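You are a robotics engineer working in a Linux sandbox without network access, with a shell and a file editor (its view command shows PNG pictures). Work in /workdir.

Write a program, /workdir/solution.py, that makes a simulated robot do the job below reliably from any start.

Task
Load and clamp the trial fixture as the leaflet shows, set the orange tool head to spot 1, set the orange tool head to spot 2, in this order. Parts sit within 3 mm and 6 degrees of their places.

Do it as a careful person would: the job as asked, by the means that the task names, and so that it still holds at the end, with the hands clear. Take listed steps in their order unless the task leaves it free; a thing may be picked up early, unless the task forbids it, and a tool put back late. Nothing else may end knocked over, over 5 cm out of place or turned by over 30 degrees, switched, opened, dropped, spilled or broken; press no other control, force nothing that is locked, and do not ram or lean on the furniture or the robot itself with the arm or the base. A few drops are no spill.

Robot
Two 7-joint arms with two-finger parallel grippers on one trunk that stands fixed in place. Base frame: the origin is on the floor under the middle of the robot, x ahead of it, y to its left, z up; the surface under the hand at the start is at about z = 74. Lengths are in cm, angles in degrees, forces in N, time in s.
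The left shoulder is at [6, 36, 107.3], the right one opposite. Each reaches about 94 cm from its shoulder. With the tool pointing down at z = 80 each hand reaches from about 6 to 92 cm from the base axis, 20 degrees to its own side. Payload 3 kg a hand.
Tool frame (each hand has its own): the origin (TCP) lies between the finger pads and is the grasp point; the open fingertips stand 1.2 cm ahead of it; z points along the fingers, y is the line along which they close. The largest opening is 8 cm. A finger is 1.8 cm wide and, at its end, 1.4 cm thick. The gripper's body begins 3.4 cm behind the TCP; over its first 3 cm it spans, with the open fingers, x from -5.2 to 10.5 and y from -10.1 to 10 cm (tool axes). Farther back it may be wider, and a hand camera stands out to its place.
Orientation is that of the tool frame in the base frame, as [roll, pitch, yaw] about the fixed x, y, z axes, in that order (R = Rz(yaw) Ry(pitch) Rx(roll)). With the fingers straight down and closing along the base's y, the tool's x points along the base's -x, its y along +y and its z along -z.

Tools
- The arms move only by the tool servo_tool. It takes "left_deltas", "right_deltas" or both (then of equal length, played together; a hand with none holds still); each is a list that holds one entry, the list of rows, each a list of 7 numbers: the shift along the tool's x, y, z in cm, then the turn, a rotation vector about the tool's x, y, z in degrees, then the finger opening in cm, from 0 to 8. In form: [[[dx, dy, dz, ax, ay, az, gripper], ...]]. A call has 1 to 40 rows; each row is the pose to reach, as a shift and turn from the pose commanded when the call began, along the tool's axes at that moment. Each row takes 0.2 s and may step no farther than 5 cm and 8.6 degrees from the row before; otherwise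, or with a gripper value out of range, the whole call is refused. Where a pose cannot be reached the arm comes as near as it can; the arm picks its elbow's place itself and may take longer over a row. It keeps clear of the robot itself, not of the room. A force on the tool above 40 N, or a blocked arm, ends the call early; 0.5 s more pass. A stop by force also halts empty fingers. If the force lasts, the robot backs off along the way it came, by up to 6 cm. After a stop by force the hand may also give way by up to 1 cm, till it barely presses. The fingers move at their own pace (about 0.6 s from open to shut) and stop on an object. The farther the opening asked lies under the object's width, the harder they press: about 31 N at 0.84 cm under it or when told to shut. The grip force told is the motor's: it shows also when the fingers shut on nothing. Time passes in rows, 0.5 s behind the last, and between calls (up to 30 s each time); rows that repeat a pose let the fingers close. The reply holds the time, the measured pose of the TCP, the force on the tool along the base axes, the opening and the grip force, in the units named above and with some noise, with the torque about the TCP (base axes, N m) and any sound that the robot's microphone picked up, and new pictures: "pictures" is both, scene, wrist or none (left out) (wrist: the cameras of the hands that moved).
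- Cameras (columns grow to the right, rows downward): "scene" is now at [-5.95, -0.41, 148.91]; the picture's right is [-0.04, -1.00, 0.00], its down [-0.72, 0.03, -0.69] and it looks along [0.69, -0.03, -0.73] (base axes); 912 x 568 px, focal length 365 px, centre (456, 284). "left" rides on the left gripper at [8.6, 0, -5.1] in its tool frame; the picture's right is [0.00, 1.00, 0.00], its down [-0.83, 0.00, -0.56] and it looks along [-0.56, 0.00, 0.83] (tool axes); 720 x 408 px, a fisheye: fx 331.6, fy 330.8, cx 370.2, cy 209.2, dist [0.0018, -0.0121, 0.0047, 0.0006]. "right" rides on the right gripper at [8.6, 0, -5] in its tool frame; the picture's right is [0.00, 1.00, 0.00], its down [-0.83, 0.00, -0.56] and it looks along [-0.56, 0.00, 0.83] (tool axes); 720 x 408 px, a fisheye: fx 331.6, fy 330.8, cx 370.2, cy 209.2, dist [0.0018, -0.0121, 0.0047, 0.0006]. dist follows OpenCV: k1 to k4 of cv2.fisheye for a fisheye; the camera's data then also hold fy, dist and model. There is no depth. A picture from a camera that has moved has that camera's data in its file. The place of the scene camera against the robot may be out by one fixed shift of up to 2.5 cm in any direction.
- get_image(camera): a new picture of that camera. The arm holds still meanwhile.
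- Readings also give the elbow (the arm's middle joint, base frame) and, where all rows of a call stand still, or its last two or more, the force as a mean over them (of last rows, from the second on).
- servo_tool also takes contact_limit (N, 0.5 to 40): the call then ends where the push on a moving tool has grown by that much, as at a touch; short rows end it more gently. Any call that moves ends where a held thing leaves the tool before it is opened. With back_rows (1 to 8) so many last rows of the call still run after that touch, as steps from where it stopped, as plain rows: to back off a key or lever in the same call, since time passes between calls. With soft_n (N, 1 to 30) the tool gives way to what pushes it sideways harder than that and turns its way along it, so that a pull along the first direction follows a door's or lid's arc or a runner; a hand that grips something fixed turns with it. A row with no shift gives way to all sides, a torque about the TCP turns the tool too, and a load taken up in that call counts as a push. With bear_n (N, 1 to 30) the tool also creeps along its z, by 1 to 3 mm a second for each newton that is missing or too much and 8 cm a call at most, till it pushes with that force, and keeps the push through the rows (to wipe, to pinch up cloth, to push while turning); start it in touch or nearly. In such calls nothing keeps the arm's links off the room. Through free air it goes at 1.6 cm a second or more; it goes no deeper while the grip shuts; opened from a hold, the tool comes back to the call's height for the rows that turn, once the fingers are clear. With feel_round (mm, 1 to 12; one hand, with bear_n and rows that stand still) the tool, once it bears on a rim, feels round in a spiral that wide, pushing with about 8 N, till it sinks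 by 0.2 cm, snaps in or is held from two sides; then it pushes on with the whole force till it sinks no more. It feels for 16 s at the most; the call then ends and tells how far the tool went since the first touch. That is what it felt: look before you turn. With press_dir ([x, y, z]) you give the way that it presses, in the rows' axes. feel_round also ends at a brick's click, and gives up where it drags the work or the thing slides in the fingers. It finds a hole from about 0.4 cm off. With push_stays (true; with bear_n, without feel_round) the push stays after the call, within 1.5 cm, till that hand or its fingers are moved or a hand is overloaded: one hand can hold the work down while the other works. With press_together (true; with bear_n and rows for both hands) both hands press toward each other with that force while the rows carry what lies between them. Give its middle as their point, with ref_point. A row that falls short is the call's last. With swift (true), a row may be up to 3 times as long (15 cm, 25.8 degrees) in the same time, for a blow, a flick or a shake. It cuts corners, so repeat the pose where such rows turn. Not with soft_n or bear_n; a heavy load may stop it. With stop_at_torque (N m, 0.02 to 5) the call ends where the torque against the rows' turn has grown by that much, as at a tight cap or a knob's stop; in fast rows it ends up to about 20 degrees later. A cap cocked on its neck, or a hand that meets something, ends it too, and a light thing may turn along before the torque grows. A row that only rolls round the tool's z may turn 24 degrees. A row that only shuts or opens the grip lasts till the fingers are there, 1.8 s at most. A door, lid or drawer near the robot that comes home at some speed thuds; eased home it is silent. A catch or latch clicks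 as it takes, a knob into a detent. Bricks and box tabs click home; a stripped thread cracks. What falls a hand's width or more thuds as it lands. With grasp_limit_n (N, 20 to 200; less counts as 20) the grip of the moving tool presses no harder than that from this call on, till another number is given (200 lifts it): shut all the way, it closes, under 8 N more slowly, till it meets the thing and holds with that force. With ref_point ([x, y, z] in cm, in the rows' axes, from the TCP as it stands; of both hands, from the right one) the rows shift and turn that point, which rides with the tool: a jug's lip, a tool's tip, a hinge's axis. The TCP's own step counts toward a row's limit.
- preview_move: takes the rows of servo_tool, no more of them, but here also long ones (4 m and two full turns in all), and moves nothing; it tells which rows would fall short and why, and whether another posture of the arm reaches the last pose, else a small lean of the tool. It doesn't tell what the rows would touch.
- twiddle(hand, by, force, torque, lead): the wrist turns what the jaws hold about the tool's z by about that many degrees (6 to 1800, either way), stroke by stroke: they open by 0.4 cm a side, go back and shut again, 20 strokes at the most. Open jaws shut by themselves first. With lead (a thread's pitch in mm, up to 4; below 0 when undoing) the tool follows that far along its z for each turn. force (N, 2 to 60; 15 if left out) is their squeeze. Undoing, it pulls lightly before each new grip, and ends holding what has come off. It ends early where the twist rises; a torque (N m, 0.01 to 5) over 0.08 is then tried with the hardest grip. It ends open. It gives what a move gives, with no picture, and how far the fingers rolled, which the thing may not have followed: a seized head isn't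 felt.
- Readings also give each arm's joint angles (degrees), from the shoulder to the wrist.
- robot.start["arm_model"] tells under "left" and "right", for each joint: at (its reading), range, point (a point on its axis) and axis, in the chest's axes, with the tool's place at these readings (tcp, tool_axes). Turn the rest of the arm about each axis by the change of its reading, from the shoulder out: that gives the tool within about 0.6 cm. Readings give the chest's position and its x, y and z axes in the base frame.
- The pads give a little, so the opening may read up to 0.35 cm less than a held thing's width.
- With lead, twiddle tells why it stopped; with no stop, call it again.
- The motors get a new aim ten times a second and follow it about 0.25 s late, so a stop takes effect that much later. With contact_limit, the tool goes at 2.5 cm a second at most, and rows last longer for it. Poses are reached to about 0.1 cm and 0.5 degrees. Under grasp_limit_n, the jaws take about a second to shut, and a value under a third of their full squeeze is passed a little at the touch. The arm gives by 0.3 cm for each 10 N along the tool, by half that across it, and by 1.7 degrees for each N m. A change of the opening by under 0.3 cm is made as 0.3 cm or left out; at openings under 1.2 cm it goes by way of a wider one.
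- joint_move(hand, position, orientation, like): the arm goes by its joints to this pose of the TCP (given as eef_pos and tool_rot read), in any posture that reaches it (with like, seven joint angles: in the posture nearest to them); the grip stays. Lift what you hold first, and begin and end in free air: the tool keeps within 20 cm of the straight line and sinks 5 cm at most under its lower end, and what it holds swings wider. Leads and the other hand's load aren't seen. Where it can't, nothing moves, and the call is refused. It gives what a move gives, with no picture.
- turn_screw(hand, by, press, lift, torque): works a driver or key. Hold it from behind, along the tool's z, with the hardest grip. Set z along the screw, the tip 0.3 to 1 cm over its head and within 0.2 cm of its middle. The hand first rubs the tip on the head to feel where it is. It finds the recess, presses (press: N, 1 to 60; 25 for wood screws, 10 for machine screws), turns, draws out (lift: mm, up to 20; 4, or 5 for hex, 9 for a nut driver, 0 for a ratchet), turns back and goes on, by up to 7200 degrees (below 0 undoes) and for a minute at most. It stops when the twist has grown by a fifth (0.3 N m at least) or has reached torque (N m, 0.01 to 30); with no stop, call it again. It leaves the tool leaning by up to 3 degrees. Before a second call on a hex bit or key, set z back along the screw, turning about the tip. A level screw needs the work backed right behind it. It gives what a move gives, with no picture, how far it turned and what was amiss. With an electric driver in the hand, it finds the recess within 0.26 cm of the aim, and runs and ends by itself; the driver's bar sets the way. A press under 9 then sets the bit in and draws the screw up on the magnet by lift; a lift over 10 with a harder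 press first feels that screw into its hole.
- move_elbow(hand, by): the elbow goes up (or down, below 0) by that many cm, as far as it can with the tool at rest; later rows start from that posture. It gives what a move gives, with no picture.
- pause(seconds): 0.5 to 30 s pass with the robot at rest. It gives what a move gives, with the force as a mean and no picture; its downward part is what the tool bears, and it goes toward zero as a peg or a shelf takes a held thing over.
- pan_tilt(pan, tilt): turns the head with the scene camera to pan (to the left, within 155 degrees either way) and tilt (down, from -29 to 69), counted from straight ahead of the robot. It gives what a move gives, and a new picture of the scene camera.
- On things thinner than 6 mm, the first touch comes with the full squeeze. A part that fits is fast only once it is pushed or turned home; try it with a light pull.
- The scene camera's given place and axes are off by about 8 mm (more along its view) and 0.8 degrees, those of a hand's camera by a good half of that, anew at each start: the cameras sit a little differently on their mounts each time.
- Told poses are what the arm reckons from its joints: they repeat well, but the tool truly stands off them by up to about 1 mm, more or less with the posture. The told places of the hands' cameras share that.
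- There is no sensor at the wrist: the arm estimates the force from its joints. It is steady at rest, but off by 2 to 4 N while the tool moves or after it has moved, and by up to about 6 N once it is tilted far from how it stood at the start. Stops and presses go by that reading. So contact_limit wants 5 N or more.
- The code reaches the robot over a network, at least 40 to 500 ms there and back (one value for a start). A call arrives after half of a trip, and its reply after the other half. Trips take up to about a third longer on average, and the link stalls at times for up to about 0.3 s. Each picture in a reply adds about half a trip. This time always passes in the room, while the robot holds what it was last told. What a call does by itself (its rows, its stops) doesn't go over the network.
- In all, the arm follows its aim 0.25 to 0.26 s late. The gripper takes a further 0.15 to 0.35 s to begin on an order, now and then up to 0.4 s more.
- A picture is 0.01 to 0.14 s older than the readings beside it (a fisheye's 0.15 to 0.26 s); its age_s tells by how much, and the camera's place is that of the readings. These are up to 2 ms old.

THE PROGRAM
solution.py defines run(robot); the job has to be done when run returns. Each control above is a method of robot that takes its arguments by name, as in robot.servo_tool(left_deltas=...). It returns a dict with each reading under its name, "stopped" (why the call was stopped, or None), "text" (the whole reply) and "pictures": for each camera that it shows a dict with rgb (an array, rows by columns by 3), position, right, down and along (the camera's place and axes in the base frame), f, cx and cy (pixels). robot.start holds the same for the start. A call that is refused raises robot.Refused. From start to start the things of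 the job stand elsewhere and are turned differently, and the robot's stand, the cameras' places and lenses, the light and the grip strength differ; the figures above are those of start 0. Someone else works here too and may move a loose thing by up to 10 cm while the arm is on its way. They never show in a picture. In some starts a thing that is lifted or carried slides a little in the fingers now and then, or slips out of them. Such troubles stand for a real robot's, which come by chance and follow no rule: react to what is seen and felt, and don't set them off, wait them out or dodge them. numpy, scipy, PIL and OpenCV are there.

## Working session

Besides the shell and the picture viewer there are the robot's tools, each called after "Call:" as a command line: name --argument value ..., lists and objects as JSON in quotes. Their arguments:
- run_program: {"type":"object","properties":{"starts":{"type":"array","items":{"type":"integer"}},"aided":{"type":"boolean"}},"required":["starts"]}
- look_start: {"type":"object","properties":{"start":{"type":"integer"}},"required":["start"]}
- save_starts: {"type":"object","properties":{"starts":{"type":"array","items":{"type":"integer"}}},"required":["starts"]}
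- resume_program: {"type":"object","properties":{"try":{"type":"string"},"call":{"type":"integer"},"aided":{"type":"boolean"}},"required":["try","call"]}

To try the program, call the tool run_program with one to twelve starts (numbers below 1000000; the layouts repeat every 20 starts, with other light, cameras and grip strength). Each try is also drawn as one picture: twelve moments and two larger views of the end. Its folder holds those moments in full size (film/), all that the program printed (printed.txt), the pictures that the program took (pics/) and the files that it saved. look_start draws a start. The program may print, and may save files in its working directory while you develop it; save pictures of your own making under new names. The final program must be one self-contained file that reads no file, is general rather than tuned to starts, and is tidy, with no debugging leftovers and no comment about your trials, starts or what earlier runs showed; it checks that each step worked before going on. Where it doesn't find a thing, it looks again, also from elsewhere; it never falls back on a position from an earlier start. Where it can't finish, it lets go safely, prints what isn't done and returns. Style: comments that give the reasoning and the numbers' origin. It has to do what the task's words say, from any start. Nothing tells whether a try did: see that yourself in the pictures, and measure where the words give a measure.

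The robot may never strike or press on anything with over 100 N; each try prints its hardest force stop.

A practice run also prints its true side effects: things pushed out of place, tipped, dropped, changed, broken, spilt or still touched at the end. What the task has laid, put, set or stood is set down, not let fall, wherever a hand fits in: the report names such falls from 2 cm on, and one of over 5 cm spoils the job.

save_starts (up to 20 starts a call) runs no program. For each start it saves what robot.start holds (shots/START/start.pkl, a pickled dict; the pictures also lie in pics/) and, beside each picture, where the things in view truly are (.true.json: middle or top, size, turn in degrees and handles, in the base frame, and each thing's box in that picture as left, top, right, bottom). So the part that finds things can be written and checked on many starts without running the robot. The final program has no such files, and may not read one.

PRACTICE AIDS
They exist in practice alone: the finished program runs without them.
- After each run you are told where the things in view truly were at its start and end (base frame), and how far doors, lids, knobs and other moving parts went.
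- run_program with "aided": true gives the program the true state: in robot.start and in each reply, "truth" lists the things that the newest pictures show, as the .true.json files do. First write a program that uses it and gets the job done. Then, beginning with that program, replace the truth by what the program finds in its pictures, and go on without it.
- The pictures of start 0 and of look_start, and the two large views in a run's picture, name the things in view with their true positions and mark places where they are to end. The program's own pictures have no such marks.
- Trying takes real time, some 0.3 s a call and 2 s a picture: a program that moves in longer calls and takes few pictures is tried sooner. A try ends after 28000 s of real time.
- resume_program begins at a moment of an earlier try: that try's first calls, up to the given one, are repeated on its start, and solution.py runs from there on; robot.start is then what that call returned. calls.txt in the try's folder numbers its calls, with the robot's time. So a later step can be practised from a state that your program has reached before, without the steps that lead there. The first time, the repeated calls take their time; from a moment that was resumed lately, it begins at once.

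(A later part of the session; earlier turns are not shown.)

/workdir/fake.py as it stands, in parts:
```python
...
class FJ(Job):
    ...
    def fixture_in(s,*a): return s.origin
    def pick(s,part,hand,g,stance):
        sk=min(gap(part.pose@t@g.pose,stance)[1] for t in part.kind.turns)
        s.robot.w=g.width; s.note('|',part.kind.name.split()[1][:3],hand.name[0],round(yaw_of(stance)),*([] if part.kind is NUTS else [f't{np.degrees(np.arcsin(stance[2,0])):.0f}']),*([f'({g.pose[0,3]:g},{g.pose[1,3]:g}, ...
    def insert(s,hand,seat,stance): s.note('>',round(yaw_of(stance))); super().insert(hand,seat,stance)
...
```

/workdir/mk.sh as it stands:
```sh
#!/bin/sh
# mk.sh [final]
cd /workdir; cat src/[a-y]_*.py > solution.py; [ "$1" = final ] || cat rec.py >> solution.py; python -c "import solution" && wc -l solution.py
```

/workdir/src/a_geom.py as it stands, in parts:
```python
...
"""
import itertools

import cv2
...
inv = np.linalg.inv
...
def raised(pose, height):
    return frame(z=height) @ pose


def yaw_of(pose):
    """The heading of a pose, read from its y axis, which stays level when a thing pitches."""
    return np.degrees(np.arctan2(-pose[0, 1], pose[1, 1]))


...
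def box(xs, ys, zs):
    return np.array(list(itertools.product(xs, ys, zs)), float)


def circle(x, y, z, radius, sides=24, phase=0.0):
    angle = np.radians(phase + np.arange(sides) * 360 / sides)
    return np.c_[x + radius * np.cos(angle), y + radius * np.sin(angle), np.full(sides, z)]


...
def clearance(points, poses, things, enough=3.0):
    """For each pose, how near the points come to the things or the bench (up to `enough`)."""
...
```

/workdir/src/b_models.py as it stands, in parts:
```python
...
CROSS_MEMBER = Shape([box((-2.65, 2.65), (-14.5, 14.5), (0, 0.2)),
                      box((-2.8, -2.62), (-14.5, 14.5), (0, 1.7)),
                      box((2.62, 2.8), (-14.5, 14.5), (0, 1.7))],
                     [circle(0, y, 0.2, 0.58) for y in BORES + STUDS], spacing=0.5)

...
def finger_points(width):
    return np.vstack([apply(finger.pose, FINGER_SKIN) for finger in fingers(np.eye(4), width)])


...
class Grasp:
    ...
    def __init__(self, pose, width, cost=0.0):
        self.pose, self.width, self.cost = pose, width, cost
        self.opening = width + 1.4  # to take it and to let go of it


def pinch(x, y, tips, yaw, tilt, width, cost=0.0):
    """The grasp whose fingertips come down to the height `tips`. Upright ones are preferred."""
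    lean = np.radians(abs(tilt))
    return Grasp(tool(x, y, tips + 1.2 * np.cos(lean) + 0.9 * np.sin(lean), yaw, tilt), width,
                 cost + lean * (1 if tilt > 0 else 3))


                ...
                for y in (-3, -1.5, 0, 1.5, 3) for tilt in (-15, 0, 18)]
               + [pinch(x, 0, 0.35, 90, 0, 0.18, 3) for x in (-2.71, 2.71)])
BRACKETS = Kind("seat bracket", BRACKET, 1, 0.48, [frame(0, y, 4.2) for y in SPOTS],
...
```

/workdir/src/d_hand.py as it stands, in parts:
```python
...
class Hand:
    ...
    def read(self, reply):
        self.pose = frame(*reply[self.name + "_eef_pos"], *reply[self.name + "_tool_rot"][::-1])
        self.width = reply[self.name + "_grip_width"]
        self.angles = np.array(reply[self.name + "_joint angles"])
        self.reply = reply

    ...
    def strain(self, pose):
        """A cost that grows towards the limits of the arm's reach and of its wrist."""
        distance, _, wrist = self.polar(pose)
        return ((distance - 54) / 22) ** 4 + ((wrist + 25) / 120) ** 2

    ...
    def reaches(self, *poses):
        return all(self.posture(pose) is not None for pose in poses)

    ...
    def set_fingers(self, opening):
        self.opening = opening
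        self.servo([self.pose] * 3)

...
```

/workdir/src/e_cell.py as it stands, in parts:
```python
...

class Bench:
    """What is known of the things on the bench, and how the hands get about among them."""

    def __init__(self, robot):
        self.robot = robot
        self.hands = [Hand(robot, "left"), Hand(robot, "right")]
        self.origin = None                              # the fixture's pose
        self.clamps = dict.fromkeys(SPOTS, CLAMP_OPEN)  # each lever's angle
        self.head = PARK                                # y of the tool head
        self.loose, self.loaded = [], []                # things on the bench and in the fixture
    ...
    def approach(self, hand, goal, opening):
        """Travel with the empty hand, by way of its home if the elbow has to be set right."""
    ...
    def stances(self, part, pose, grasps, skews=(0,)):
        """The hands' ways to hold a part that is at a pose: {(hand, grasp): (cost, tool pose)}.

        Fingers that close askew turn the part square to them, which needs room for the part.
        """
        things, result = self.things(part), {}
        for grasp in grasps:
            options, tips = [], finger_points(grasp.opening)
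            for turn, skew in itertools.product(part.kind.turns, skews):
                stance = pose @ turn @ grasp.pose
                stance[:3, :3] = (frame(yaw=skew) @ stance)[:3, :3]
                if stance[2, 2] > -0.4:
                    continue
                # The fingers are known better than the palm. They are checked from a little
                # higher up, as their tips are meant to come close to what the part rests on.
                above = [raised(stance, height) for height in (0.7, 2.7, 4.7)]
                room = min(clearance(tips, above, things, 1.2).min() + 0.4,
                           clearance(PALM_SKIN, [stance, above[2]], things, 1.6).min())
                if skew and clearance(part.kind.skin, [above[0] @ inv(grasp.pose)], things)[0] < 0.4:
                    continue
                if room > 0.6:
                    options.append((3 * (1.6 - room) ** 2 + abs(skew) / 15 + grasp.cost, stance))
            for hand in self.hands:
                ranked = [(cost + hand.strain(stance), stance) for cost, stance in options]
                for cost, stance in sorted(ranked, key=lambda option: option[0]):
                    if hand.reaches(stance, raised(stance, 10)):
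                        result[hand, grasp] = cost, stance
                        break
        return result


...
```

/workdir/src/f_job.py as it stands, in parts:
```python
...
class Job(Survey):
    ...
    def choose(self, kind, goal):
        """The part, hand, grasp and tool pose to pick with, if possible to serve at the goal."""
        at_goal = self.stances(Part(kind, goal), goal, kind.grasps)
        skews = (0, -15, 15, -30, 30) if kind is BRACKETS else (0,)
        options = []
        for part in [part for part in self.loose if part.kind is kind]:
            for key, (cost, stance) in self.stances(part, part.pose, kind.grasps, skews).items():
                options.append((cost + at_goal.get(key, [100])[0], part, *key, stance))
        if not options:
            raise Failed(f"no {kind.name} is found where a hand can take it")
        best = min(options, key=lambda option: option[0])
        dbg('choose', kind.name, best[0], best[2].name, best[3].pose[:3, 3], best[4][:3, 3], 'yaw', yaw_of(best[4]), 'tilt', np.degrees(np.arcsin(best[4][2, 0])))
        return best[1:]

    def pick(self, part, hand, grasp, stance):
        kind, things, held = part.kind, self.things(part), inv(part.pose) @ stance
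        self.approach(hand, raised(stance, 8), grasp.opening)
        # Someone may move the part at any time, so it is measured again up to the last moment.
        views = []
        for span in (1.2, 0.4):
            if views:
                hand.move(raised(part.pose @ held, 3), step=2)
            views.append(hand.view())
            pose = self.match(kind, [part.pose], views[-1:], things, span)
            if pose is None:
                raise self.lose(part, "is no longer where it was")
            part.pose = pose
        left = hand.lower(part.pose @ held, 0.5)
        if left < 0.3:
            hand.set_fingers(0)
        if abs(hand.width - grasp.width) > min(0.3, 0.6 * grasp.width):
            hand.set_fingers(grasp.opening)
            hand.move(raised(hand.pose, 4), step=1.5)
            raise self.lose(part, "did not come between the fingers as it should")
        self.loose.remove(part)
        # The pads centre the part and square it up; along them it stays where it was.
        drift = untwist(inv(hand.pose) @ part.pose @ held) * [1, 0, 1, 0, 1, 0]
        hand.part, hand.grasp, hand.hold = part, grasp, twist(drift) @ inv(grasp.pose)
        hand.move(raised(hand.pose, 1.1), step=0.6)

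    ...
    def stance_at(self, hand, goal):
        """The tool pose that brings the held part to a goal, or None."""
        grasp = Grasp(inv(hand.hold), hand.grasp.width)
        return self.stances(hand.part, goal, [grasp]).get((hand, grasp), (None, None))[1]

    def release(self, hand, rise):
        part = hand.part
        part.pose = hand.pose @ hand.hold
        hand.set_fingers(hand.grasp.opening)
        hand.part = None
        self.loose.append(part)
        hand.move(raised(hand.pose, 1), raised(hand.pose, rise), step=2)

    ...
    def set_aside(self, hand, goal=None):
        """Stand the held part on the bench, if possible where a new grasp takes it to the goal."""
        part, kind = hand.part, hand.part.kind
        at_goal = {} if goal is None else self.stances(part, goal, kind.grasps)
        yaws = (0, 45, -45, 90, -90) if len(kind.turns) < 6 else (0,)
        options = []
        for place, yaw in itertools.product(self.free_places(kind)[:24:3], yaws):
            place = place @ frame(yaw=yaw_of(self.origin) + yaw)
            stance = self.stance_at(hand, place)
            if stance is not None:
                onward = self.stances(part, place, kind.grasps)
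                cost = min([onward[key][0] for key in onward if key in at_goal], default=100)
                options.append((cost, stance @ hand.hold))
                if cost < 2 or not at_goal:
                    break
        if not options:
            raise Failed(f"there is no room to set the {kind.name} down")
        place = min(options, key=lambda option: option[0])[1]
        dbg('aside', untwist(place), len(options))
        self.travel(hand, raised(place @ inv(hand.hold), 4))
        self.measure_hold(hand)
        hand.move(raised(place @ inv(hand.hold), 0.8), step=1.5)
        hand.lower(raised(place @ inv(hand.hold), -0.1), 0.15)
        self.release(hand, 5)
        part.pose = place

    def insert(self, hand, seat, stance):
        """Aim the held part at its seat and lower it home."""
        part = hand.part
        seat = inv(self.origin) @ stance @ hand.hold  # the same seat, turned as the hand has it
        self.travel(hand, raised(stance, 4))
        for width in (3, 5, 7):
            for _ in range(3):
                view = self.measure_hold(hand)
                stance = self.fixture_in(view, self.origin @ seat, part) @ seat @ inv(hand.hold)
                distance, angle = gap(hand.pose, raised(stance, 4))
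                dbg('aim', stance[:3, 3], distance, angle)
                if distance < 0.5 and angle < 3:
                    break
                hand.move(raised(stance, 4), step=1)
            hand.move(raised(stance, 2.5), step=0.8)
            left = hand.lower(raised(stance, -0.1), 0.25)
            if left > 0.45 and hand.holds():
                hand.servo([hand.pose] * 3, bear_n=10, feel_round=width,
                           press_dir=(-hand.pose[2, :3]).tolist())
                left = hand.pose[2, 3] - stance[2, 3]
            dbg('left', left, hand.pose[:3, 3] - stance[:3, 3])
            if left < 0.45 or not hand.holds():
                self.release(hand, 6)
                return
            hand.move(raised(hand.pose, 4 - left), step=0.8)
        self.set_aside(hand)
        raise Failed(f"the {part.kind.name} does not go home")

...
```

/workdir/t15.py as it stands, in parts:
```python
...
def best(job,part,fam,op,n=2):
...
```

```bash
cd /workdir && python - <<'E'
def ed(p,*pairs):
    s=open(p).read()
    for a,b in pairs:
        assert a in s,a
        s=s.replace(a,b)
    open(p,'w').write(s)
ed('src/b_models.py',
('''                      box((-2.8, -2.62), (-14.5, 14.5), (0, 1.7)),
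                      box((2.62, 2.8), (-14.5, 14.5), (0, 1.7))],
                     [circle(0, y, 0.2, 0.58)''','''                      box((-2.8, -2.56), (-14.5, 14.5), (0, 1.63)),
                      box((2.56, 2.8), (-14.5, 14.5), (0, 1.63))],
                     [circle(0, y, 0.2, 0.65)'''),
("pinch(x, 0, 0.35, 90, 0, 0.18, 3) for x in (-2.71, 2.71)","pinch(x, 0, 0.35, 90, 0, 0.24, 1.5) for x in (-2.68, 2.68)"),
('''        self.opening = width + 1.4  # to take it and to let go of it
''','''
    def opening(self, skew=0):
        """The opening to take it or let go of it. A tilted finger spans 2.8 cm of a skew wall."""
        return self.width + 1.4 + 2.8 * np.tan(np.radians(abs(skew)))
'''))
ed('src/e_cell.py',
('''"""The hands' ways to hold a part that is at a pose: {(hand, grasp): (cost, tool pose)}.''','''"""The hands' best ways to hold a part that is at a pose: {(hand, grasp): stance}.'''),
('''            options, tips = [], finger_points(grasp.opening)
''','''            options = []
'''),
('''                room = min(clearance(tips, above''','''                tips = finger_points(grasp.opening(skew))
                room = min(clearance(tips, above'''),
('''                    options.append((3 * (1.6 - room) ** 2 + abs(skew) / 15 + grasp.cost, stance))
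''','''                    options.append(Stance(3 * (1.6 - room) ** 2 + abs(skew) / 15 + grasp.cost,
                                          stance, grasp.opening(skew)))
'''),
('''                ranked = [(cost + hand.strain(stance), stance) for cost, stance in options]
                for cost, stance in sorted(ranked, key=lambda option: option[0]):
                    if hand.reaches(stance, raised(stance, 10)):
                        result[hand, grasp] = cost, stance
''','''                ranked = [o._replace(cost=o.cost + hand.strain(o.pose)) for o in options]
                for option in sorted(ranked, key=lambda option: option.cost):
                    if hand.reaches(option.pose, raised(option.pose, 10)):
                        result[hand, grasp] = option
'''),
('''class Bench:
''','''Stance = collections.namedtuple("Stance", "cost pose opening")  # of a hand round a part


class Bench:
'''))
ed('src/a_geom.py',("import itertools\n","import collections\nimport itertools\n"))
ed('src/f_job.py',
('''            for key, (cost, stance) in self.stances(part, part.pose, kind.grasps, skews).items():
                options.append((cost + at_goal''','''            for key, stance in self.stances(part, part.pose, kind.grasps, skews).items():
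                options.append((stance.cost + at_goal'''),
("best[4][:3, 3], 'yaw', yaw_of(best[4]), 'tilt', np.degrees(np.arcsin(best[4][2, 0]))","best[4].pose[:3, 3], 'yaw', yaw_of(best[4].pose), 'tilt', np.degrees(np.arcsin(best[4].pose[2, 0])), best[4].opening"),
("inv(part.pose) @ stance\n        self.approach(hand, raised(stance, 8), grasp.opening)","inv(part.pose) @ stance.pose\n        self.approach(hand, raised(stance.pose, 8), stance.opening)"),
("            hand.set_fingers(grasp.opening)\n","            hand.set_fingers(stance.opening)\n"),
("        return self.stances(hand.part, goal, [grasp]).get((hand, grasp), (None, None))[1]","        stance = self.stances(hand.part, goal, [grasp]).get((hand, grasp))\n        return stance and stance.pose"),
("hand.set_fingers(hand.grasp.opening)","hand.set_fingers(hand.grasp.opening())"),
("onward[key][0]","onward[key].cost"),
("left > 0.45","left > 0.3"),("left < 0.45","left < 0.3"),
("(0, -15, 15, -30, 30)","(0, -12, 12, -24, 24, -36, 36)"))
ed('fake.py',("    def pick(s,part,hand,g,stance):\n","    def pick(s,part,hand,g,st):\n        stance=st.pose\n"),("super().pick(part,hand,g,stance)","super().pick(part,hand,g,st)"),(",s{sk:.0f})",",s{sk:.0f},c{st.cost:.1f})"))
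open('ed.py','w').write('''def ed(p,*pairs):
    s=open(p).read()
    for a,b in pairs:
        if isinstance(a,tuple): a=s[s.index(a[0]):s.index(a[1],s.index(a[0])) if a[1] else None]
        assert s.count(a)==1,(s.count(a),a)
        s=s.replace(a,b)
    open(p,'w').write(s)
''')
E
export OMP_NUM_THREADS=1 OPENBLAS_NUM_THREADS=1; (python fake.py 1 2 3 4 6 7 9 > o1 2>&1 & python fake.py 10 11 12 13 14 16 19 > o2 2>&1; wait); cat o1 o2 | sed 's/| \(nut\|pin\) [lr] -\?[0-9]* \(t[0-9]* \)\?> -\?[0-9]* \?//g; s/ c[0-9]* r[0-9]* p[0-9]* ([^)]*)//'
```

```text
1 9s | mem l 3 t0 (0,0,s0,c2.5) > -90 | bra l -60 t35 (2.08,-2,s0,c1.1) > -90 | bra l -30 t18 (2.08,-2,s12,c1.4) > -90 
2 8s | mem l 179 t0 (-2.68,0,s0,c2.6) > -90 | bra l 131 t35 (2.08,2,s0,c2.4) > 90 | bra l -81 t35 (2.08,2,s24,c2.7) > 90 
3 8s | mem r 0 t0 (0,0,s0,c1.7) > 90 | bra l -112 t35 (2.08,-2,s0,c1.6) > -90 | bra r -173 t35 (2.08,-2,s0,c1.8) > -90 
4 9s | mem l 7 t0 (0,0,s0,c0.9) > -90 | bra l -102 t35 (2.08,-2,s0,c1.3) > -90 | bra l -104 t-18 (2.08,2,s0,c2.7) > -90 | nut r -13 ASIDE -14.0 -17.0 
6 9s | mem l 180 t0 (-2.68,0,s0,c3.6) > -90 | bra l -11 t18 (2.08,-2,s0,c0.6) > -90 | bra l 2 t-18 (2.08,2,s12,c2.1) > -90 | nut r 12 ASIDE -14.0 -17.0 | nut r 29 ASIDE -14.0 -17.0 
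7 9s | mem l 2 t0 (0,-1.5,s0,c2.9) > -90 | bra l 107 t35 (2.08,2,s0,c2.6) > 90 | bra l 13 t18 (2.08,2,s0,c1.5) > 90 
9 11s | mem l -84 t0 (0,0,s0,c0.4) > -90 | bra l 43 t35 (2.08,2,s0,c1.1) > 90 | bra l 58 t35 (2.08,-2,s12,c2.6) > -90 
10 12s | mem r 14 t18 (0,0,s0,c2.3) > 90 | bra l -147 t35 (2.08,2,s0,c1.5) > 90 | bra r -173 t35 (2.08,-2,s24,c3.9) > -90 UNREACH right 53.0 14.0 92.0 80 UNREACH right 57.0 9.0 92.0 25 
11 9s | mem r -6 t0 (2.68,0,s0,c1.7) > 90 | bra l -175 t35 (2.08,-2,s0,c1.6) > -90 | bra r 96 t35 (2.08,2,s36,c5.3) > 90 
12 9s | mem r -3 t0 (0,0,s0,c0.4) > 90 | bra l -106 t35 (2.08,-2,s0,c1.4) > -90 | bra r -174 t35 (2.08,-2,s24,c3.3) > -90 UNREACH right 55.0 7.0 92.0 40 UNREACH right 56.0 7.0 92.0 24 | nut r 15 ASIDE -14.0 -17.0 
13 7s | mem r 12 t0 (2.68,0,s0,c1.7) > 90 | bra l 46 t35 (2.08,-2,s0,c1.0) > -90 | bra l -117 t18 (2.08,-2,s12,c3.1) > -90 
14 8s | mem r 6 t0 (0,0,s0,c0.5) > 90 | bra l 116 t35 (2.08,-2,s0,c2.0) > -90 | bra r 162 t18 (2.08,2,s0,c1.2) > 90 | nut r 0 ASIDE -14.0 -17.0 
16 8s | mem r -6 t0 (0,0,s0,c0.4) > 90 | bra l 56 t35 (2.08,-2,s12,c2.2) > -90 | bra r 88 t35 (2.08,2,s0,c2.3) > 90 
19 13s | mem r 11 t0 (0,0,s0,c0.2) > 90 | bra l 149 t35 (2.08,-2,s12,c3.3) > -90 | bra r 77 t18 (2.08,2,s24,c3.7) > 90 
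```

```bash
cd /workdir && ./mk.sh
```

```text
1412 solution.py
```

Call:
run_program --starts '[43,44,46,49,50,51,52,53,54,55,56,59]'

```text
start 43: the program ran to its end; ended at 551 s after 212 calls; force stops 1, the hardest at 40 N; side effects: none; picture: runs/009_start43/film.png
truly, at the start (base frame, cm): locating pin middle [74.2, -16.6, 76.1], turned 144.0 degrees; seat bracket middle [58.4, 52.2, 76.0], turned -112.0 degrees; locating pin middle [48.2, -30.3, 76.1], turned -99.0 degrees; seat bracket middle [46.7, 7.5, 76.0], turned -173.0 degrees; short cross member middle [60.0, -22.2, 74.8], turned 0.0 degrees; black weld nut middle [55.5, -36.8, 77.1], turned -87.0 degrees; black weld nut middle [55.8, -42.8, 77.1], turned -70.0 degrees; black weld nut middle [61.4, -36.5, 77.1], turned -53.0 degrees; black weld nut middle [61.8, -42.4, 77.1], turned -36.0 degrees; orange tool head middle [69.5, 27.5, 84.5], slid to 0.0 (shut 0.0, open 34.5); left toggle clamp middle [53.5, 8.5, 81.8], turned to 85.0 degrees (shut 0.0, open 85.0); right toggle clamp middle [53.5, -4.5, 81.8], turned to 85.0 degrees (shut 0.0, open 85.0); grey parts board middle [61.6, -39.4, 75.3], turned -87.0 degrees
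truly, at the end (base frame, cm): locating pin middle [62.0, -10.8, 77.9], turned -155.0 degrees; seat bracket middle [62.1, 8.5, 80.2], turned -90.0 degrees; locating pin middle [62.0, 14.8, 77.9], turned -39.0 degrees; seat bracket middle [62.1, -4.5, 80.2], turned -90.0 degrees; short cross member middle [61.9, 1.9, 78.8], turned 90.0 degrees; black weld nut middle [62.0, 10.9, 79.0], turned -90.0 degrees; black weld nut middle [61.9, -6.9, 79.0], turned -90.0 degrees; black weld nut middle [62.0, -2.1, 79.0], turned -90.0 degrees; black weld nut middle [62.1, 6.1, 79.0], turned -30.0 degrees; orange tool head middle [69.5, -4.5, 84.5], slid to 32.04 (shut 0.0, open 34.5); grey parts board middle [61.6, -39.4, 75.3], turned -87.0 degrees
truly, parts that move: orange tool head slides from 0 (shut) to 345 (open) mm: 0 at the start, 0 to 320.4 on the way, 320.4 at the end; left toggle clamp turns from 0 (shut) to 85 (open) degrees: 85 at the start, -0 to 85 on the way, 0 at the end; right toggle clamp turns from 0 (shut) to 85 (open) degrees: 85 at the start, 0 to 85 on the way, 0 at the end
The job is done.

start 44: the program ran to its end; ended at 689 s after 251 calls; force stops 1, the hardest at 40 N; side effects: none; picture: runs/009_start44/film.png
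truly, at the start (base frame, cm): locating pin middle [45.6, 7.8, 76.1], turned -134.0 degrees; seat bracket middle [47.0, 36.5, 76.0], turned -102.0 degrees; locating pin middle [55.8, -34.9, 76.1], turned 174.0 degrees; seat bracket middle [47.6, 22.3, 76.0], turned -104.0 degrees; short cross member middle [57.2, -12.1, 74.8], turned -173.0 degrees; black weld nut middle [56.8, -25.1, 77.1], turned -103.0 degrees; black weld nut middle [55.4, -30.9, 77.1], turned -86.0 degrees; black weld nut middle [62.6, -26.4, 77.1], turned -69.0 degrees; black weld nut middle [61.3, -32.3, 77.1], turned -52.0 degrees; orange tool head middle [69.5, 37.5, 84.5], slid to 0.0 (shut 0.0, open 34.5); left toggle clamp middle [53.5, 18.5, 81.8], turned to 85.0 degrees (shut 0.0, open 85.0); right toggle clamp middle [53.5, 5.5, 81.8], turned to 85.0 degrees (shut 0.0, open 85.0); grey parts board middle [61.9, -29.4, 75.3], turned -103.0 degrees
truly, at the end (base frame, cm): locating pin middle [62.0, 24.8, 77.9], turned 105.0 degrees; seat bracket middle [62.1, 18.6, 80.2], turned -90.0 degrees; locating pin middle [62.0, -0.8, 77.9], turned -156.0 degrees; seat bracket middle [62.0, 5.4, 80.2], turned -89.0 degrees; short cross member middle [62.1, 12.0, 78.8], turned -90.0 degrees; black weld nut middle [62.1, 20.9, 79.0], turned 31.0 degrees; black weld nut middle [62.0, 3.1, 79.0], turned -90.0 degrees; black weld nut middle [62.0, 7.8, 79.0], turned -90.0 degrees; black weld nut middle [62.1, 16.1, 79.0], turned -90.0 degrees; orange tool head middle [69.5, 5.5, 84.5], slid to 32.03 (shut 0.0, open 34.5)
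truly, parts that move: orange tool head slides from 0 (shut) to 345 (open) mm: 0 at the start, 0 to 320.3 on the way, 320.3 at the end; left toggle clamp turns from 0 (shut) to 85 (open) degrees: 85 at the start, 0.2 to 85 on the way, 0.2 at the end; right toggle clamp turns from 0 (shut) to 85 (open) degrees: 85 at the start, -0 to 85 on the way, -0 at the end
load weld nut 1: the right arm stopped short: stopped in row 17 (right hand): the held thing left the tool; the commanded pose is now the measured one
load weld nut 2: the right arm stopped short: stopped in row 4 (right hand): the held thing left the tool; the commanded pose is now the measured one
The job is done.

start 46: the program ran to its end; ended at 609 s after 234 calls; force stops 0; side effects: none; picture: runs/009_start46/film.png
truly, at the start (base frame, cm): locating pin middle [58.2, 5.2, 76.1], turned 151.0 degrees; seat bracket middle [52.7, 46.6, 76.0], turned -11.0 degrees; locating pin middle [51.1, 0.1, 76.1], turned 179.0 degrees; seat bracket middle [53.3, 26.8, 76.0], turned 14.0 degrees; short cross member middle [68.0, -5.7, 74.8], turned 0.0 degrees; black weld nut middle [71.5, -21.7, 77.1], turned -78.0 degrees; black weld nut middle [72.7, -27.6, 77.1], turned -61.0 degrees; black weld nut middle [77.4, -20.5, 77.1], turned -44.0 degrees; black weld nut middle [78.6, -26.4, 77.1], turned -27.0 degrees; orange tool head middle [74.5, 42.5, 84.5], slid to 0.0 (shut 0.0, open 34.5); left toggle clamp middle [58.5, 23.5, 81.8], turned to 85.0 degrees (shut 0.0, open 85.0); right toggle clamp middle [58.5, 10.5, 81.8], turned to 85.0 degrees (shut 0.0, open 85.0); grey parts board middle [78.0, -23.4, 75.3], turned -78.0 degrees
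truly, at the end (base frame, cm): locating pin middle [67.0, 4.2, 77.9], turned 150.0 degrees; seat bracket middle [67.0, 23.5, 80.2], turned -90.0 degrees; locating pin middle [67.0, 29.8, 77.9], turned 120.0 degrees; seat bracket middle [67.1, 10.6, 80.2], turned -90.0 degrees; short cross member middle [67.0, 17.1, 78.8], turned 90.0 degrees; black weld nut middle [67.1, 25.9, 79.0], turned 30.0 degrees; black weld nut middle [66.9, 21.1, 79.0], turned 30.0 degrees; black weld nut middle [67.0, 8.1, 79.0], turned -90.0 degrees; black weld nut middle [67.0, 12.9, 79.0], turned -30.0 degrees; orange tool head middle [74.5, 10.5, 84.5], slid to 32.02 (shut 0.0, open 34.5)
truly, parts that move: orange tool head slides from 0 (shut) to 345 (open) mm: 0 at the start, 0 to 320.2 on the way, 320.2 at the end; left toggle clamp turns from 0 (shut) to 85 (open) degrees: 85 at the start, 0 to 85 on the way, 0 at the end; right toggle clamp turns from 0 (shut) to 85 (open) degrees: 85 at the start, 0.2 to 85 on the way, 0.2 at the end
The job is done.

start 49: the program ran to its end; ended at 616 s after 222 calls; force stops 0; side effects: none; picture: runs/009_start49/film.png
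truly, at the start (base frame, cm): locating pin middle [74.5, -21.4, 76.1], turned 19.0 degrees; seat bracket middle [47.5, 45.5, 76.0], turned -137.0 degrees; locating pin middle [62.5, -10.3, 76.1], turned 117.0 degrees; seat bracket middle [46.8, 19.3, 76.0], turned 46.0 degrees; short cross member middle [46.2, -5.5, 74.8], turned -84.0 degrees; black weld nut middle [51.6, -25.6, 77.1], turned -100.0 degrees; black weld nut middle [50.5, -31.5, 77.1], turned -83.0 degrees; black weld nut middle [57.5, -26.6, 77.1], turned -66.0 degrees; black weld nut middle [56.5, -32.5, 77.1], turned -49.0 degrees; orange tool head middle [69.5, 32.5, 84.5], slid to 0.0 (shut 0.0, open 34.5); left toggle clamp middle [53.5, 13.5, 81.8], turned to 85.0 degrees (shut 0.0, open 85.0); grey parts board middle [57.0, -29.5, 75.3], turned -100.0 degrees; right toggle clamp middle [53.5, 0.5, 81.8], turned to 85.0 degrees (shut 0.0, open 85.0)
truly, at the end (base frame, cm): locating pin middle [62.0, -5.8, 77.9], turned 79.0 degrees; seat bracket middle [62.1, 13.5, 80.2], turned -90.0 degrees; locating pin middle [62.0, 19.8, 77.9], turned 90.0 degrees; seat bracket middle [62.1, 0.5, 80.2], turned -90.0 degrees; short cross member middle [62.0, 7.0, 78.8], turned -90.0 degrees; black weld nut middle [62.0, 15.9, 79.0], turned -90.0 degrees; black weld nut middle [62.0, -1.9, 79.0], turned -90.0 degrees; black weld nut middle [62.0, 2.9, 79.0], turned -90.0 degrees; black weld nut middle [62.1, 11.1, 79.0], turned -31.0 degrees; orange tool head middle [69.5, 0.5, 84.5], slid to 32.0 (shut 0.0, open 34.5); grey parts board middle [57.0, -29.5, 75.3], turned -100.0 degrees
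truly, parts that move: orange tool head slides from 0 (shut) to 345 (open) mm: 0 at the start, 0 to 320 on the way, 320 at the end; left toggle clamp turns from 0 (shut) to 85 (open) degrees: 85 at the start, 0 to 85 on the way, 0 at the end; right toggle clamp turns from 0 (shut) to 85 (open) degrees: 85 at the start, 0 to 85 on the way, 0 at the end
The job is done.

start 50: the program ran to its end; ended at 543 s after 212 calls; force stops 0; side effects: none; picture: runs/009_start50/film.png
truly, at the start (base frame, cm): locating pin middle [46.3, -13.1, 76.1], turned 65.0 degrees; seat bracket middle [46.9, 26.3, 76.0], turned -149.0 degrees; locating pin middle [76.7, -31.5, 76.1], turned 78.0 degrees; seat bracket middle [46.1, 15.1, 76.0], turned 33.0 degrees; short cross member middle [65.6, -16.1, 74.8], turned 14.0 degrees; black weld nut middle [54.5, -32.3, 77.1], turned -80.0 degrees; black weld nut middle [55.6, -38.2, 77.1], turned -63.0 degrees; black weld nut middle [60.4, -31.2, 77.1], turned -46.0 degrees; black weld nut middle [61.5, -37.1, 77.1], turned -29.0 degrees; orange tool head middle [69.5, 32.5, 84.5], slid to 0.0 (shut 0.0, open 34.5); left toggle clamp middle [53.5, 13.5, 81.8], turned to 85.0 degrees (shut 0.0, open 85.0); right toggle clamp middle [53.5, 0.5, 81.8], turned to 85.0 degrees (shut 0.0, open 85.0); grey parts board middle [61.0, -34.2, 75.3], turned -80.0 degrees
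truly, at the end (base frame, cm): locating pin middle [62.0, 19.8, 77.9], turned 21.0 degrees; seat bracket middle [62.1, 0.4, 80.2], turned -90.0 degrees; locating pin middle [62.0, -5.8, 77.9], turned 137.0 degrees; seat bracket middle [62.0, 13.6, 80.2], turned -90.0 degrees; short cross member middle [62.0, 7.0, 78.8], turned 90.0 degrees; black weld nut middle [62.0, 15.9, 79.0], turned -90.0 degrees; black weld nut middle [62.0, -1.9, 79.0], turned -90.0 degrees; black weld nut middle [62.0, 2.8, 79.0], turned -91.0 degrees; black weld nut middle [62.0, 11.1, 79.0], turned -30.0 degrees; orange tool head middle [69.5, 0.5, 84.5], slid to 32.04 (shut 0.0, open 34.5); grey parts board middle [61.0, -34.2, 75.3], turned -80.0 degrees
truly, parts that move: orange tool head slides from 0 (shut) to 345 (open) mm: 0 at the start, 0 to 320.6 on the way, 320.4 at the end; left toggle clamp turns from 0 (shut) to 85 (open) degrees: 85 at the start, 0 to 85 on the way, -0 at the end; right toggle clamp turns from 0 (shut) to 85 (open) degrees: 85 at the start, 0 to 85 on the way, 0 at the end
load seat bracket 2: the right arm stopped short: None
load seat bracket 2: the right arm stopped short: None
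load seat bracket 2: the right arm stopped short: None
The job is done.

start 51: the program ran to its end; ended at 686 s after 246 calls; force stops 0; side effects: none; picture: runs/009_start51/film.png
truly, at the start (base frame, cm): locating pin middle [48.5, -2.1, 76.1], turned -98.0 degrees; seat bracket middle [43.6, 11.0, 76.0], turned -120.0 degrees; locating pin middle [47.5, -48.3, 76.1], turned -93.0 degrees; seat bracket middle [42.0, 0.9, 76.0], turned -175.0 degrees; short cross member middle [57.1, -21.3, 74.8], turned 174.0 degrees; black weld nut middle [45.3, -31.6, 77.1], turned -86.0 degrees; black weld nut middle [45.7, -37.6, 77.1], turned -69.0 degrees; black weld nut middle [51.3, -31.2, 77.1], turned -52.0 degrees; black weld nut middle [51.7, -37.2, 77.1], turned -35.0 degrees; orange tool head middle [64.5, 27.5, 84.5], slid to 0.0 (shut 0.0, open 34.5); left toggle clamp middle [48.5, 8.5, 81.8], turned to 85.0 degrees (shut 0.0, open 85.0); right toggle clamp middle [48.5, -4.5, 81.8], turned to 85.0 degrees (shut 0.0, open 85.0); grey parts board middle [51.5, -34.2, 75.3], turned -86.0 degrees
truly, at the end (base frame, cm): locating pin middle [57.0, -10.8, 77.9], turned 172.0 degrees; seat bracket middle [57.1, -4.5, 80.2], turned -90.0 degrees; locating pin middle [57.0, 14.8, 77.9], turned -17.0 degrees; seat bracket middle [57.1, 8.6, 80.2], turned -90.0 degrees; short cross member middle [57.0, 1.9, 78.8], turned -90.0 degrees; black weld nut middle [57.1, 10.9, 79.0], turned -90.0 degrees; black weld nut middle [57.0, -6.9, 79.0], turned -90.0 degrees; black weld nut middle [57.0, -2.0, 79.0], turned -90.0 degrees; black weld nut middle [57.0, 6.1, 79.0], turned -31.0 degrees; orange tool head middle [64.5, -4.5, 84.5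], slid to 31.98 (shut 0.0, open 34.5); grey parts board middle [51.5, -34.2, 75.3], turned -86.0 degrees
truly, parts that move: orange tool head slides from 0 (shut) to 345 (open) mm: 0 at the start, 0 to 319.9 on the way, 319.8 at the end; left toggle clamp turns from 0 (shut) to 85 (open) degrees: 85 at the start, -0 to 85 on the way, 0 at the end; right toggle clamp turns from 0 (shut) to 85 (open) degrees: 85 at the start, -0 to 85 on the way, -0 at the end
The job is done.

start 52: the program ran to its end; ended at 602 s after 237 calls; force stops 0; side effects: none; picture: runs/009_start52/film.png
truly, at the start (base frame, cm): locating pin middle [48.5, -27.2, 76.1], turned -12.0 degrees; seat bracket middle [46.8, 40.4, 76.0], turned -106.0 degrees; locating pin middle [68.7, -33.8, 76.1], turned -11.0 degrees; seat bracket middle [46.0, 17.0, 76.0], turned -150.0 degrees; short cross member middle [67.2, -13.5, 74.8], turned -3.0 degrees; black weld nut middle [56.1, -27.1, 77.1], turned -75.0 degrees; black weld nut middle [57.7, -32.9, 77.1], turned -58.0 degrees; black weld nut middle [61.9, -25.5, 77.1], turned -41.0 degrees; black weld nut middle [63.5, -31.3, 77.1], turned -24.0 degrees; orange tool head middle [69.5, 37.5, 84.5], slid to 0.0 (shut 0.0, open 34.5); left toggle clamp middle [53.5, 18.5, 81.8], turned to 85.0 degrees (shut 0.0, open 85.0); right toggle clamp middle [53.5, 5.5, 81.8], turned to 85.0 degrees (shut 0.0, open 85.0); grey parts board middle [62.7, -28.4, 75.3], turned -75.0 degrees; leaflet middle [96.3, 16.5, 87.3], turned -79.0 degrees
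truly, at the end (base frame, cm): locating pin middle [62.0, 24.8, 77.9], turned -58.0 degrees; seat bracket middle [62.1, 18.6, 80.2], turned -90.0 degrees; locating pin middle [62.0, -0.8, 77.9], turned 60.0 degrees; seat bracket middle [62.1, 5.4, 80.2], turned -89.0 degrees; short cross member middle [62.1, 12.0, 78.8], turned 90.0 degrees; black weld nut middle [62.1, 20.9, 79.0], turned 30.0 degrees; black weld nut middle [62.0, 7.9, 79.0], turned -89.0 degrees; black weld nut middle [62.1, 3.1, 79.0], turned -90.0 degrees; black weld nut middle [62.0, 16.2, 79.0], turned -30.0 degrees; orange tool head middle [69.5, 5.5, 84.5], slid to 32.03 (shut 0.0, open 34.5)
truly, parts that move: orange tool head slides from 0 (shut) to 345 (open) mm: 0 at the start, 0 to 320.3 on the way, 320.3 at the end; left toggle clamp turns from 0 (shut) to 85 (open) degrees: 85 at the start, -0 to 85 on the way, -0 at the end; right toggle clamp turns from 0 (shut) to 85 (open) degrees: 85 at the start, 0.1 to 85 on the way, 0.1 at the end
The job is done.

start 53: the program ran to its end; ended at 539 s after 216 calls; force stops 0; side effects: none; picture: runs/009_start53/film.png
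truly, at the start (base frame, cm): locating pin middle [75.6, -16.2, 76.1], turned -58.0 degrees; seat bracket middle [60.1, 58.3, 76.0], turned 46.0 degrees; locating pin middle [45.4, -6.7, 76.1], turned -160.0 degrees; seat bracket middle [41.8, 23.0, 76.0], turned -129.0 degrees; short cross member middle [64.2, -4.4, 74.8], turned -168.0 degrees; black weld nut middle [50.2, -17.3, 77.1], turned -85.0 degrees; black weld nut middle [50.8, -23.3, 77.1], turned -68.0 degrees; black weld nut middle [56.2, -16.8, 77.1], turned -51.0 degrees; black weld nut middle [56.7, -22.7, 77.1], turned -34.0 degrees; orange tool head middle [64.5, 42.5, 84.5], slid to 0.0 (shut 0.0, open 34.5); left toggle clamp middle [48.5, 23.5, 81.8], turned to 85.0 degrees (shut 0.0, open 85.0); right toggle clamp middle [48.5, 10.5, 81.8], turned to 85.0 degrees (shut 0.0, open 85.0); grey parts board middle [56.5, -19.8, 75.3], turned -85.0 degrees
truly, at the end (base frame, cm): locating pin middle [57.0, 4.2, 77.9], turned -13.0 degrees; seat bracket middle [57.1, 23.5, 80.2], turned -90.0 degrees; locating pin middle [57.0, 29.8, 77.9], turned 156.0 degrees; seat bracket middle [57.0, 10.4, 80.2], turned -90.0 degrees; short cross member middle [57.0, 17.0, 78.8], turned -90.0 degrees; black weld nut middle [57.0, 25.9, 79.0], turned -90.0 degrees; black weld nut middle [57.0, 8.0, 79.0], turned -90.0 degrees; black weld nut middle [57.0, 21.1, 79.0], turned 30.0 degrees; black weld nut middle [57.0, 12.9, 79.0], turned -30.0 degrees; orange tool head middle [64.5, 10.5, 84.5], slid to 32.03 (shut 0.0, open 34.5); left toggle clamp middle [52.1, 23.5, 83.3], turned to -0.0 degrees (shut 0.0, open 85.0)
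truly, parts that move: orange tool head slides from 0 (shut) to 345 (open) mm: 0 at the start, 0 to 320.7 on the way, 320.3 at the end; left toggle clamp turns from 0 (shut) to 85 (open) degrees: 85 at the start, -0 to 85 on the way, -0 at the end; right toggle clamp turns from 0 (shut) to 85 (open) degrees: 85 at the start, -0 to 85 on the way, 0 at the end
The job is done.

start 54: the program ran to its end; ended at 692 s after 243 calls; force stops 0; side effects: none; picture: runs/009_start54/film.png
truly, at the start (base frame, cm): locating pin middle [69.4, -43.8, 76.1], turned 160.0 degrees; seat bracket middle [58.7, 47.0, 76.0], turned 116.0 degrees; locating pin middle [84.9, -26.3, 76.1], turned -134.0 degrees; seat bracket middle [51.2, 10.8, 76.0], turned -18.0 degrees; short cross member middle [73.0, -18.1, 74.8], turned -174.0 degrees; black weld nut middle [59.0, -27.5, 77.1], turned -90.0 degrees; black weld nut middle [59.0, -33.5, 77.1], turned -73.0 degrees; black weld nut middle [65.0, -27.5, 77.1], turned -56.0 degrees; black weld nut middle [65.0, -33.5, 77.1], turned -39.0 degrees; orange tool head middle [74.5, 32.5, 84.5], slid to 0.0 (shut 0.0, open 34.5); left toggle clamp middle [58.5, 13.5, 81.8], turned to 85.0 degrees (shut 0.0, open 85.0); right toggle clamp middle [58.5, 0.5, 81.8], turned to 85.0 degrees (shut 0.0, open 85.0); grey parts board middle [65.0, -30.5, 75.3], turned -90.0 degrees
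truly, at the end (base frame, cm): locating pin middle [67.0, 19.8, 77.9], turned 14.0 degrees; seat bracket middle [67.0, 13.5, 80.2], turned -90.0 degrees; locating pin middle [67.0, -5.8, 77.9], turned -166.0 degrees; seat bracket middle [67.1, 0.4, 80.2], turned -90.0 degrees; short cross member middle [67.1, 6.9, 78.8], turned -90.0 degrees; black weld nut middle [66.9, 15.9, 79.0], turned 30.0 degrees; black weld nut middle [67.1, 2.9, 79.0], turned -90.0 degrees; black weld nut middle [67.1, -1.9, 79.0], turned -90.0 degrees; black weld nut middle [67.0, 11.1, 79.0], turned -30.0 degrees; orange tool head middle [74.5, 0.5, 84.5], slid to 32.04 (shut 0.0, open 34.5)
truly, parts that move: orange tool head slides from 0 (shut) to 345 (open) mm: 0 at the start, 0 to 320.4 on the way, 320.4 at the end; left toggle clamp turns from 0 (shut) to 85 (open) degrees: 85 at the start, 0.1 to 85 on the way, 0.1 at the end; right toggle clamp turns from 0 (shut) to 85 (open) degrees: 85 at the start, 0.2 to 85 on the way, 0.2 at the end
load locating pin 1: the right arm stopped short: stopped in row 16 (right hand): the held thing left the tool; the commanded pose is now the measured one
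The job is done.

start 55: the program ran to its end; ended at 669 s after 224 calls; force stops 0; side effects: none; picture: runs/009_start55/film.png
truly, at the start (base frame, cm): locating pin middle [46.1, -35.8, 76.1], turned 80.0 degrees; seat bracket middle [43.5, 50.6, 76.0], turned -105.0 degrees; locating pin middle [30.4, -27.0, 76.1], turned -41.0 degrees; seat bracket middle [33.6, 38.9, 76.0], turned -37.0 degrees; short cross member middle [44.8, -11.2, 74.8], turned 179.0 degrees; black weld nut middle [40.4, -21.8, 77.1], turned -90.0 degrees; black weld nut middle [40.4, -27.8, 77.1], turned -73.0 degrees; black weld nut middle [46.4, -21.9, 77.1], turned -56.0 degrees; black weld nut middle [46.4, -27.9, 77.1], turned -39.0 degrees; orange tool head middle [54.5, 37.5, 84.5], slid to 0.0 (shut 0.0, open 34.5); left toggle clamp middle [38.5, 18.5, 81.8], turned to 85.0 degrees (shut 0.0, open 85.0); right toggle clamp middle [38.5, 5.5, 81.8], turned to 85.0 degrees (shut 0.0, open 85.0); leaflet middle [81.6, 13.6, 87.3], turned -93.0 degrees; grey parts board middle [46.4, -24.9, 75.3], turned -90.0 degrees
truly, at the end (base frame, cm): locating pin middle [47.0, 24.8, 77.9], turned 141.0 degrees; seat bracket middle [47.1, 18.6, 80.2], turned -90.0 degrees; locating pin middle [47.0, -0.8, 77.9], turned -38.0 degrees; seat bracket middle [47.0, 5.5, 80.2], turned -90.0 degrees; short cross member middle [47.1, 12.0, 78.8], turned -90.0 degrees; black weld nut middle [47.1, 20.9, 79.0], turned -90.0 degrees; black weld nut middle [47.1, 3.1, 79.0], turned 30.0 degrees; black weld nut middle [47.0, 7.9, 79.0], turned -90.0 degrees; black weld nut middle [47.0, 16.1, 79.0], turned -30.0 degrees; orange tool head middle [54.5, 5.5, 84.5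], slid to 31.98 (shut 0.0, open 34.5); left toggle clamp middle [42.1, 18.5, 83.3], turned to -0.0 degrees (shut 0.0, open 85.0); grey parts board middle [46.4, -24.9, 75.3], turned -90.0 degrees
truly, parts that move: orange tool head slides from 0 (shut) to 345 (open) mm: 0 at the start, 0 to 319.8 on the way, 319.8 at the end; left toggle clamp turns from 0 (shut) to 85 (open) degrees: 85 at the start, -0 to 85 on the way, -0 at the end; right toggle clamp turns from 0 (shut) to 85 (open) degrees: 85 at the start, -0 to 85 on the way, -0 at the end
The job is done.

start 56: the program ran to its end; ended at 557 s after 210 calls; force stops 0; side effects: none; picture: runs/009_start56/film.png
truly, at the start (base frame, cm): locating pin middle [54.5, -44.0, 76.1], turned 109.0 degrees; seat bracket middle [48.2, 33.1, 76.0], turned 44.0 degrees; locating pin middle [81.4, -23.6, 76.1], turned -139.0 degrees; seat bracket middle [44.4, 14.3, 76.0], turned -92.0 degrees; short cross member middle [61.7, -18.3, 74.8], turned -6.0 degrees; black weld nut middle [54.0, -27.5, 77.1], turned -90.0 degrees; black weld nut middle [54.0, -33.5, 77.1], turned -73.0 degrees; black weld nut middle [60.0, -27.5, 77.1], turned -56.0 degrees; black weld nut middle [60.0, -33.5, 77.1], turned -39.0 degrees; orange tool head middle [69.5, 32.5, 84.5], slid to 0.0 (shut 0.0, open 34.5); left toggle clamp middle [53.5, 13.5, 81.8], turned to 85.0 degrees (shut 0.0, open 85.0); right toggle clamp middle [53.5, 0.5, 81.8], turned to 85.0 degrees (shut 0.0, open 85.0); grey parts board middle [60.0, -30.5, 75.3], turned -90.0 degrees
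truly, at the end (base frame, cm): locating pin middle [62.0, 19.8, 77.9], turned -71.0 degrees; seat bracket middle [62.1, 13.5, 80.2], turned -90.0 degrees; locating pin middle [62.0, -5.8, 77.9], turned -79.0 degrees; seat bracket middle [62.0, 0.4, 80.2], turned -90.0 degrees; short cross member middle [62.0, 7.0, 78.8], turned 90.0 degrees; black weld nut middle [62.1, 15.9, 79.0], turned -90.0 degrees; black weld nut middle [62.1, 2.9, 79.0], turned -91.0 degrees; black weld nut middle [62.0, -2.0, 79.0], turned -90.0 degrees; black weld nut middle [62.0, 11.1, 79.0], turned -30.0 degrees; orange tool head middle [69.5, 0.4, 84.5], slid to 32.04 (shut 0.0, open 34.5); grey parts board middle [60.0, -30.5, 75.3], turned -90.0 degrees
truly, parts that move: orange tool head slides from 0 (shut) to 345 (open) mm: 0 at the start, 0 to 320.6 on the way, 320.4 at the end; left toggle clamp turns from 0 (shut) to 85 (open) degrees: 85 at the start, -0 to 85 on the way, 0 at the end; right toggle clamp turns from 0 (shut) to 85 (open) degrees: 85 at the start, -0 to 85 on the way, 0 at the end
The job is done.

start 59: the program ran to its end; ended at 1048 s after 362 calls; force stops 0; side effects: none; picture: runs/009_start59/film.png
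truly, at the start (base frame, cm): locating pin middle [51.9, -3.1, 76.1], turned -93.0 degrees; seat bracket middle [56.6, 53.2, 76.0], turned 161.0 degrees; locating pin middle [38.0, -7.9, 76.1], turned -121.0 degrees; seat bracket middle [37.3, 14.5, 76.0], turned -127.0 degrees; short cross member middle [51.7, -32.8, 74.8], turned 11.0 degrees; black weld nut middle [52.3, -7.2, 77.1], turned -108.0 degrees; black weld nut middle [50.4, -12.9, 77.1], turned -91.0 degrees; black weld nut middle [58.0, -9.1, 77.1], turned -74.0 degrees; black weld nut middle [56.1, -14.8, 77.1], turned -57.0 degrees; orange tool head middle [59.5, 42.5, 84.5], slid to 0.0 (shut 0.0, open 34.5); left toggle clamp middle [43.5, 23.5, 81.8], turned to 85.0 degrees (shut 0.0, open 85.0); right toggle clamp middle [43.5, 10.5, 81.8], turned to 85.0 degrees (shut 0.0, open 85.0); grey parts board middle [57.1, -12.0, 75.3], turned -108.0 degrees
truly, at the end (base frame, cm): locating pin middle [52.0, 4.2, 77.9], turned -62.0 degrees; seat bracket middle [56.6, 53.2, 76.0], turned 161.0 degrees; locating pin middle [52.0, 29.8, 77.9], turned -167.0 degrees; seat bracket middle [52.1, 23.4, 80.2], turned -90.0 degrees; short cross member middle [51.9, 16.9, 78.8], turned 90.0 degrees; black weld nut middle [52.3, -7.2, 77.1], turned -108.0 degrees; black weld nut middle [50.4, -12.9, 77.1], turned -91.0 degrees; black weld nut middle [58.0, -9.1, 77.1], turned -74.0 degrees; black weld nut middle [56.1, -14.8, 77.1], turned -57.0 degrees; orange tool head middle [59.5, 42.5, 84.5], slid to 0.0 (shut 0.0, open 34.5); left toggle clamp middle [43.5, 23.5, 81.8], turned to 85.0 degrees (shut 0.0, open 85.0)
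truly, parts that move: orange tool head slides from 0 (shut) to 345 (open) mm: 0 at the start, 0 to 0 on the way, 0 at the end; left toggle clamp turns from 0 (shut) to 85 (open) degrees: 85 at the start, 85 to 85 on the way, 85 at the end; right toggle clamp turns from 0 (shut) to 85 (open) degrees: 85 at the start, 85 to 85 on the way, 85 at the end
load seat bracket 2: no seat bracket is found where a hand can take it
load seat bracket 2: no seat bracket is found where a hand can take it
load seat bracket 2: no seat bracket is found where a hand can take it
load seat bracket 2: no seat bracket is found where a hand can take it
load seat bracket 2: no seat bracket is found where a hand can take it
load seat bracket 2: no seat bracket is found where a hand can take it
Not done: load seat bracket 2, load weld nut 1, load weld nut 2, load weld nut 3, load weld nut 4, shut clamp 1, shut clamp 2, set the tool head to spot 1, set the tool head to spot 2
```

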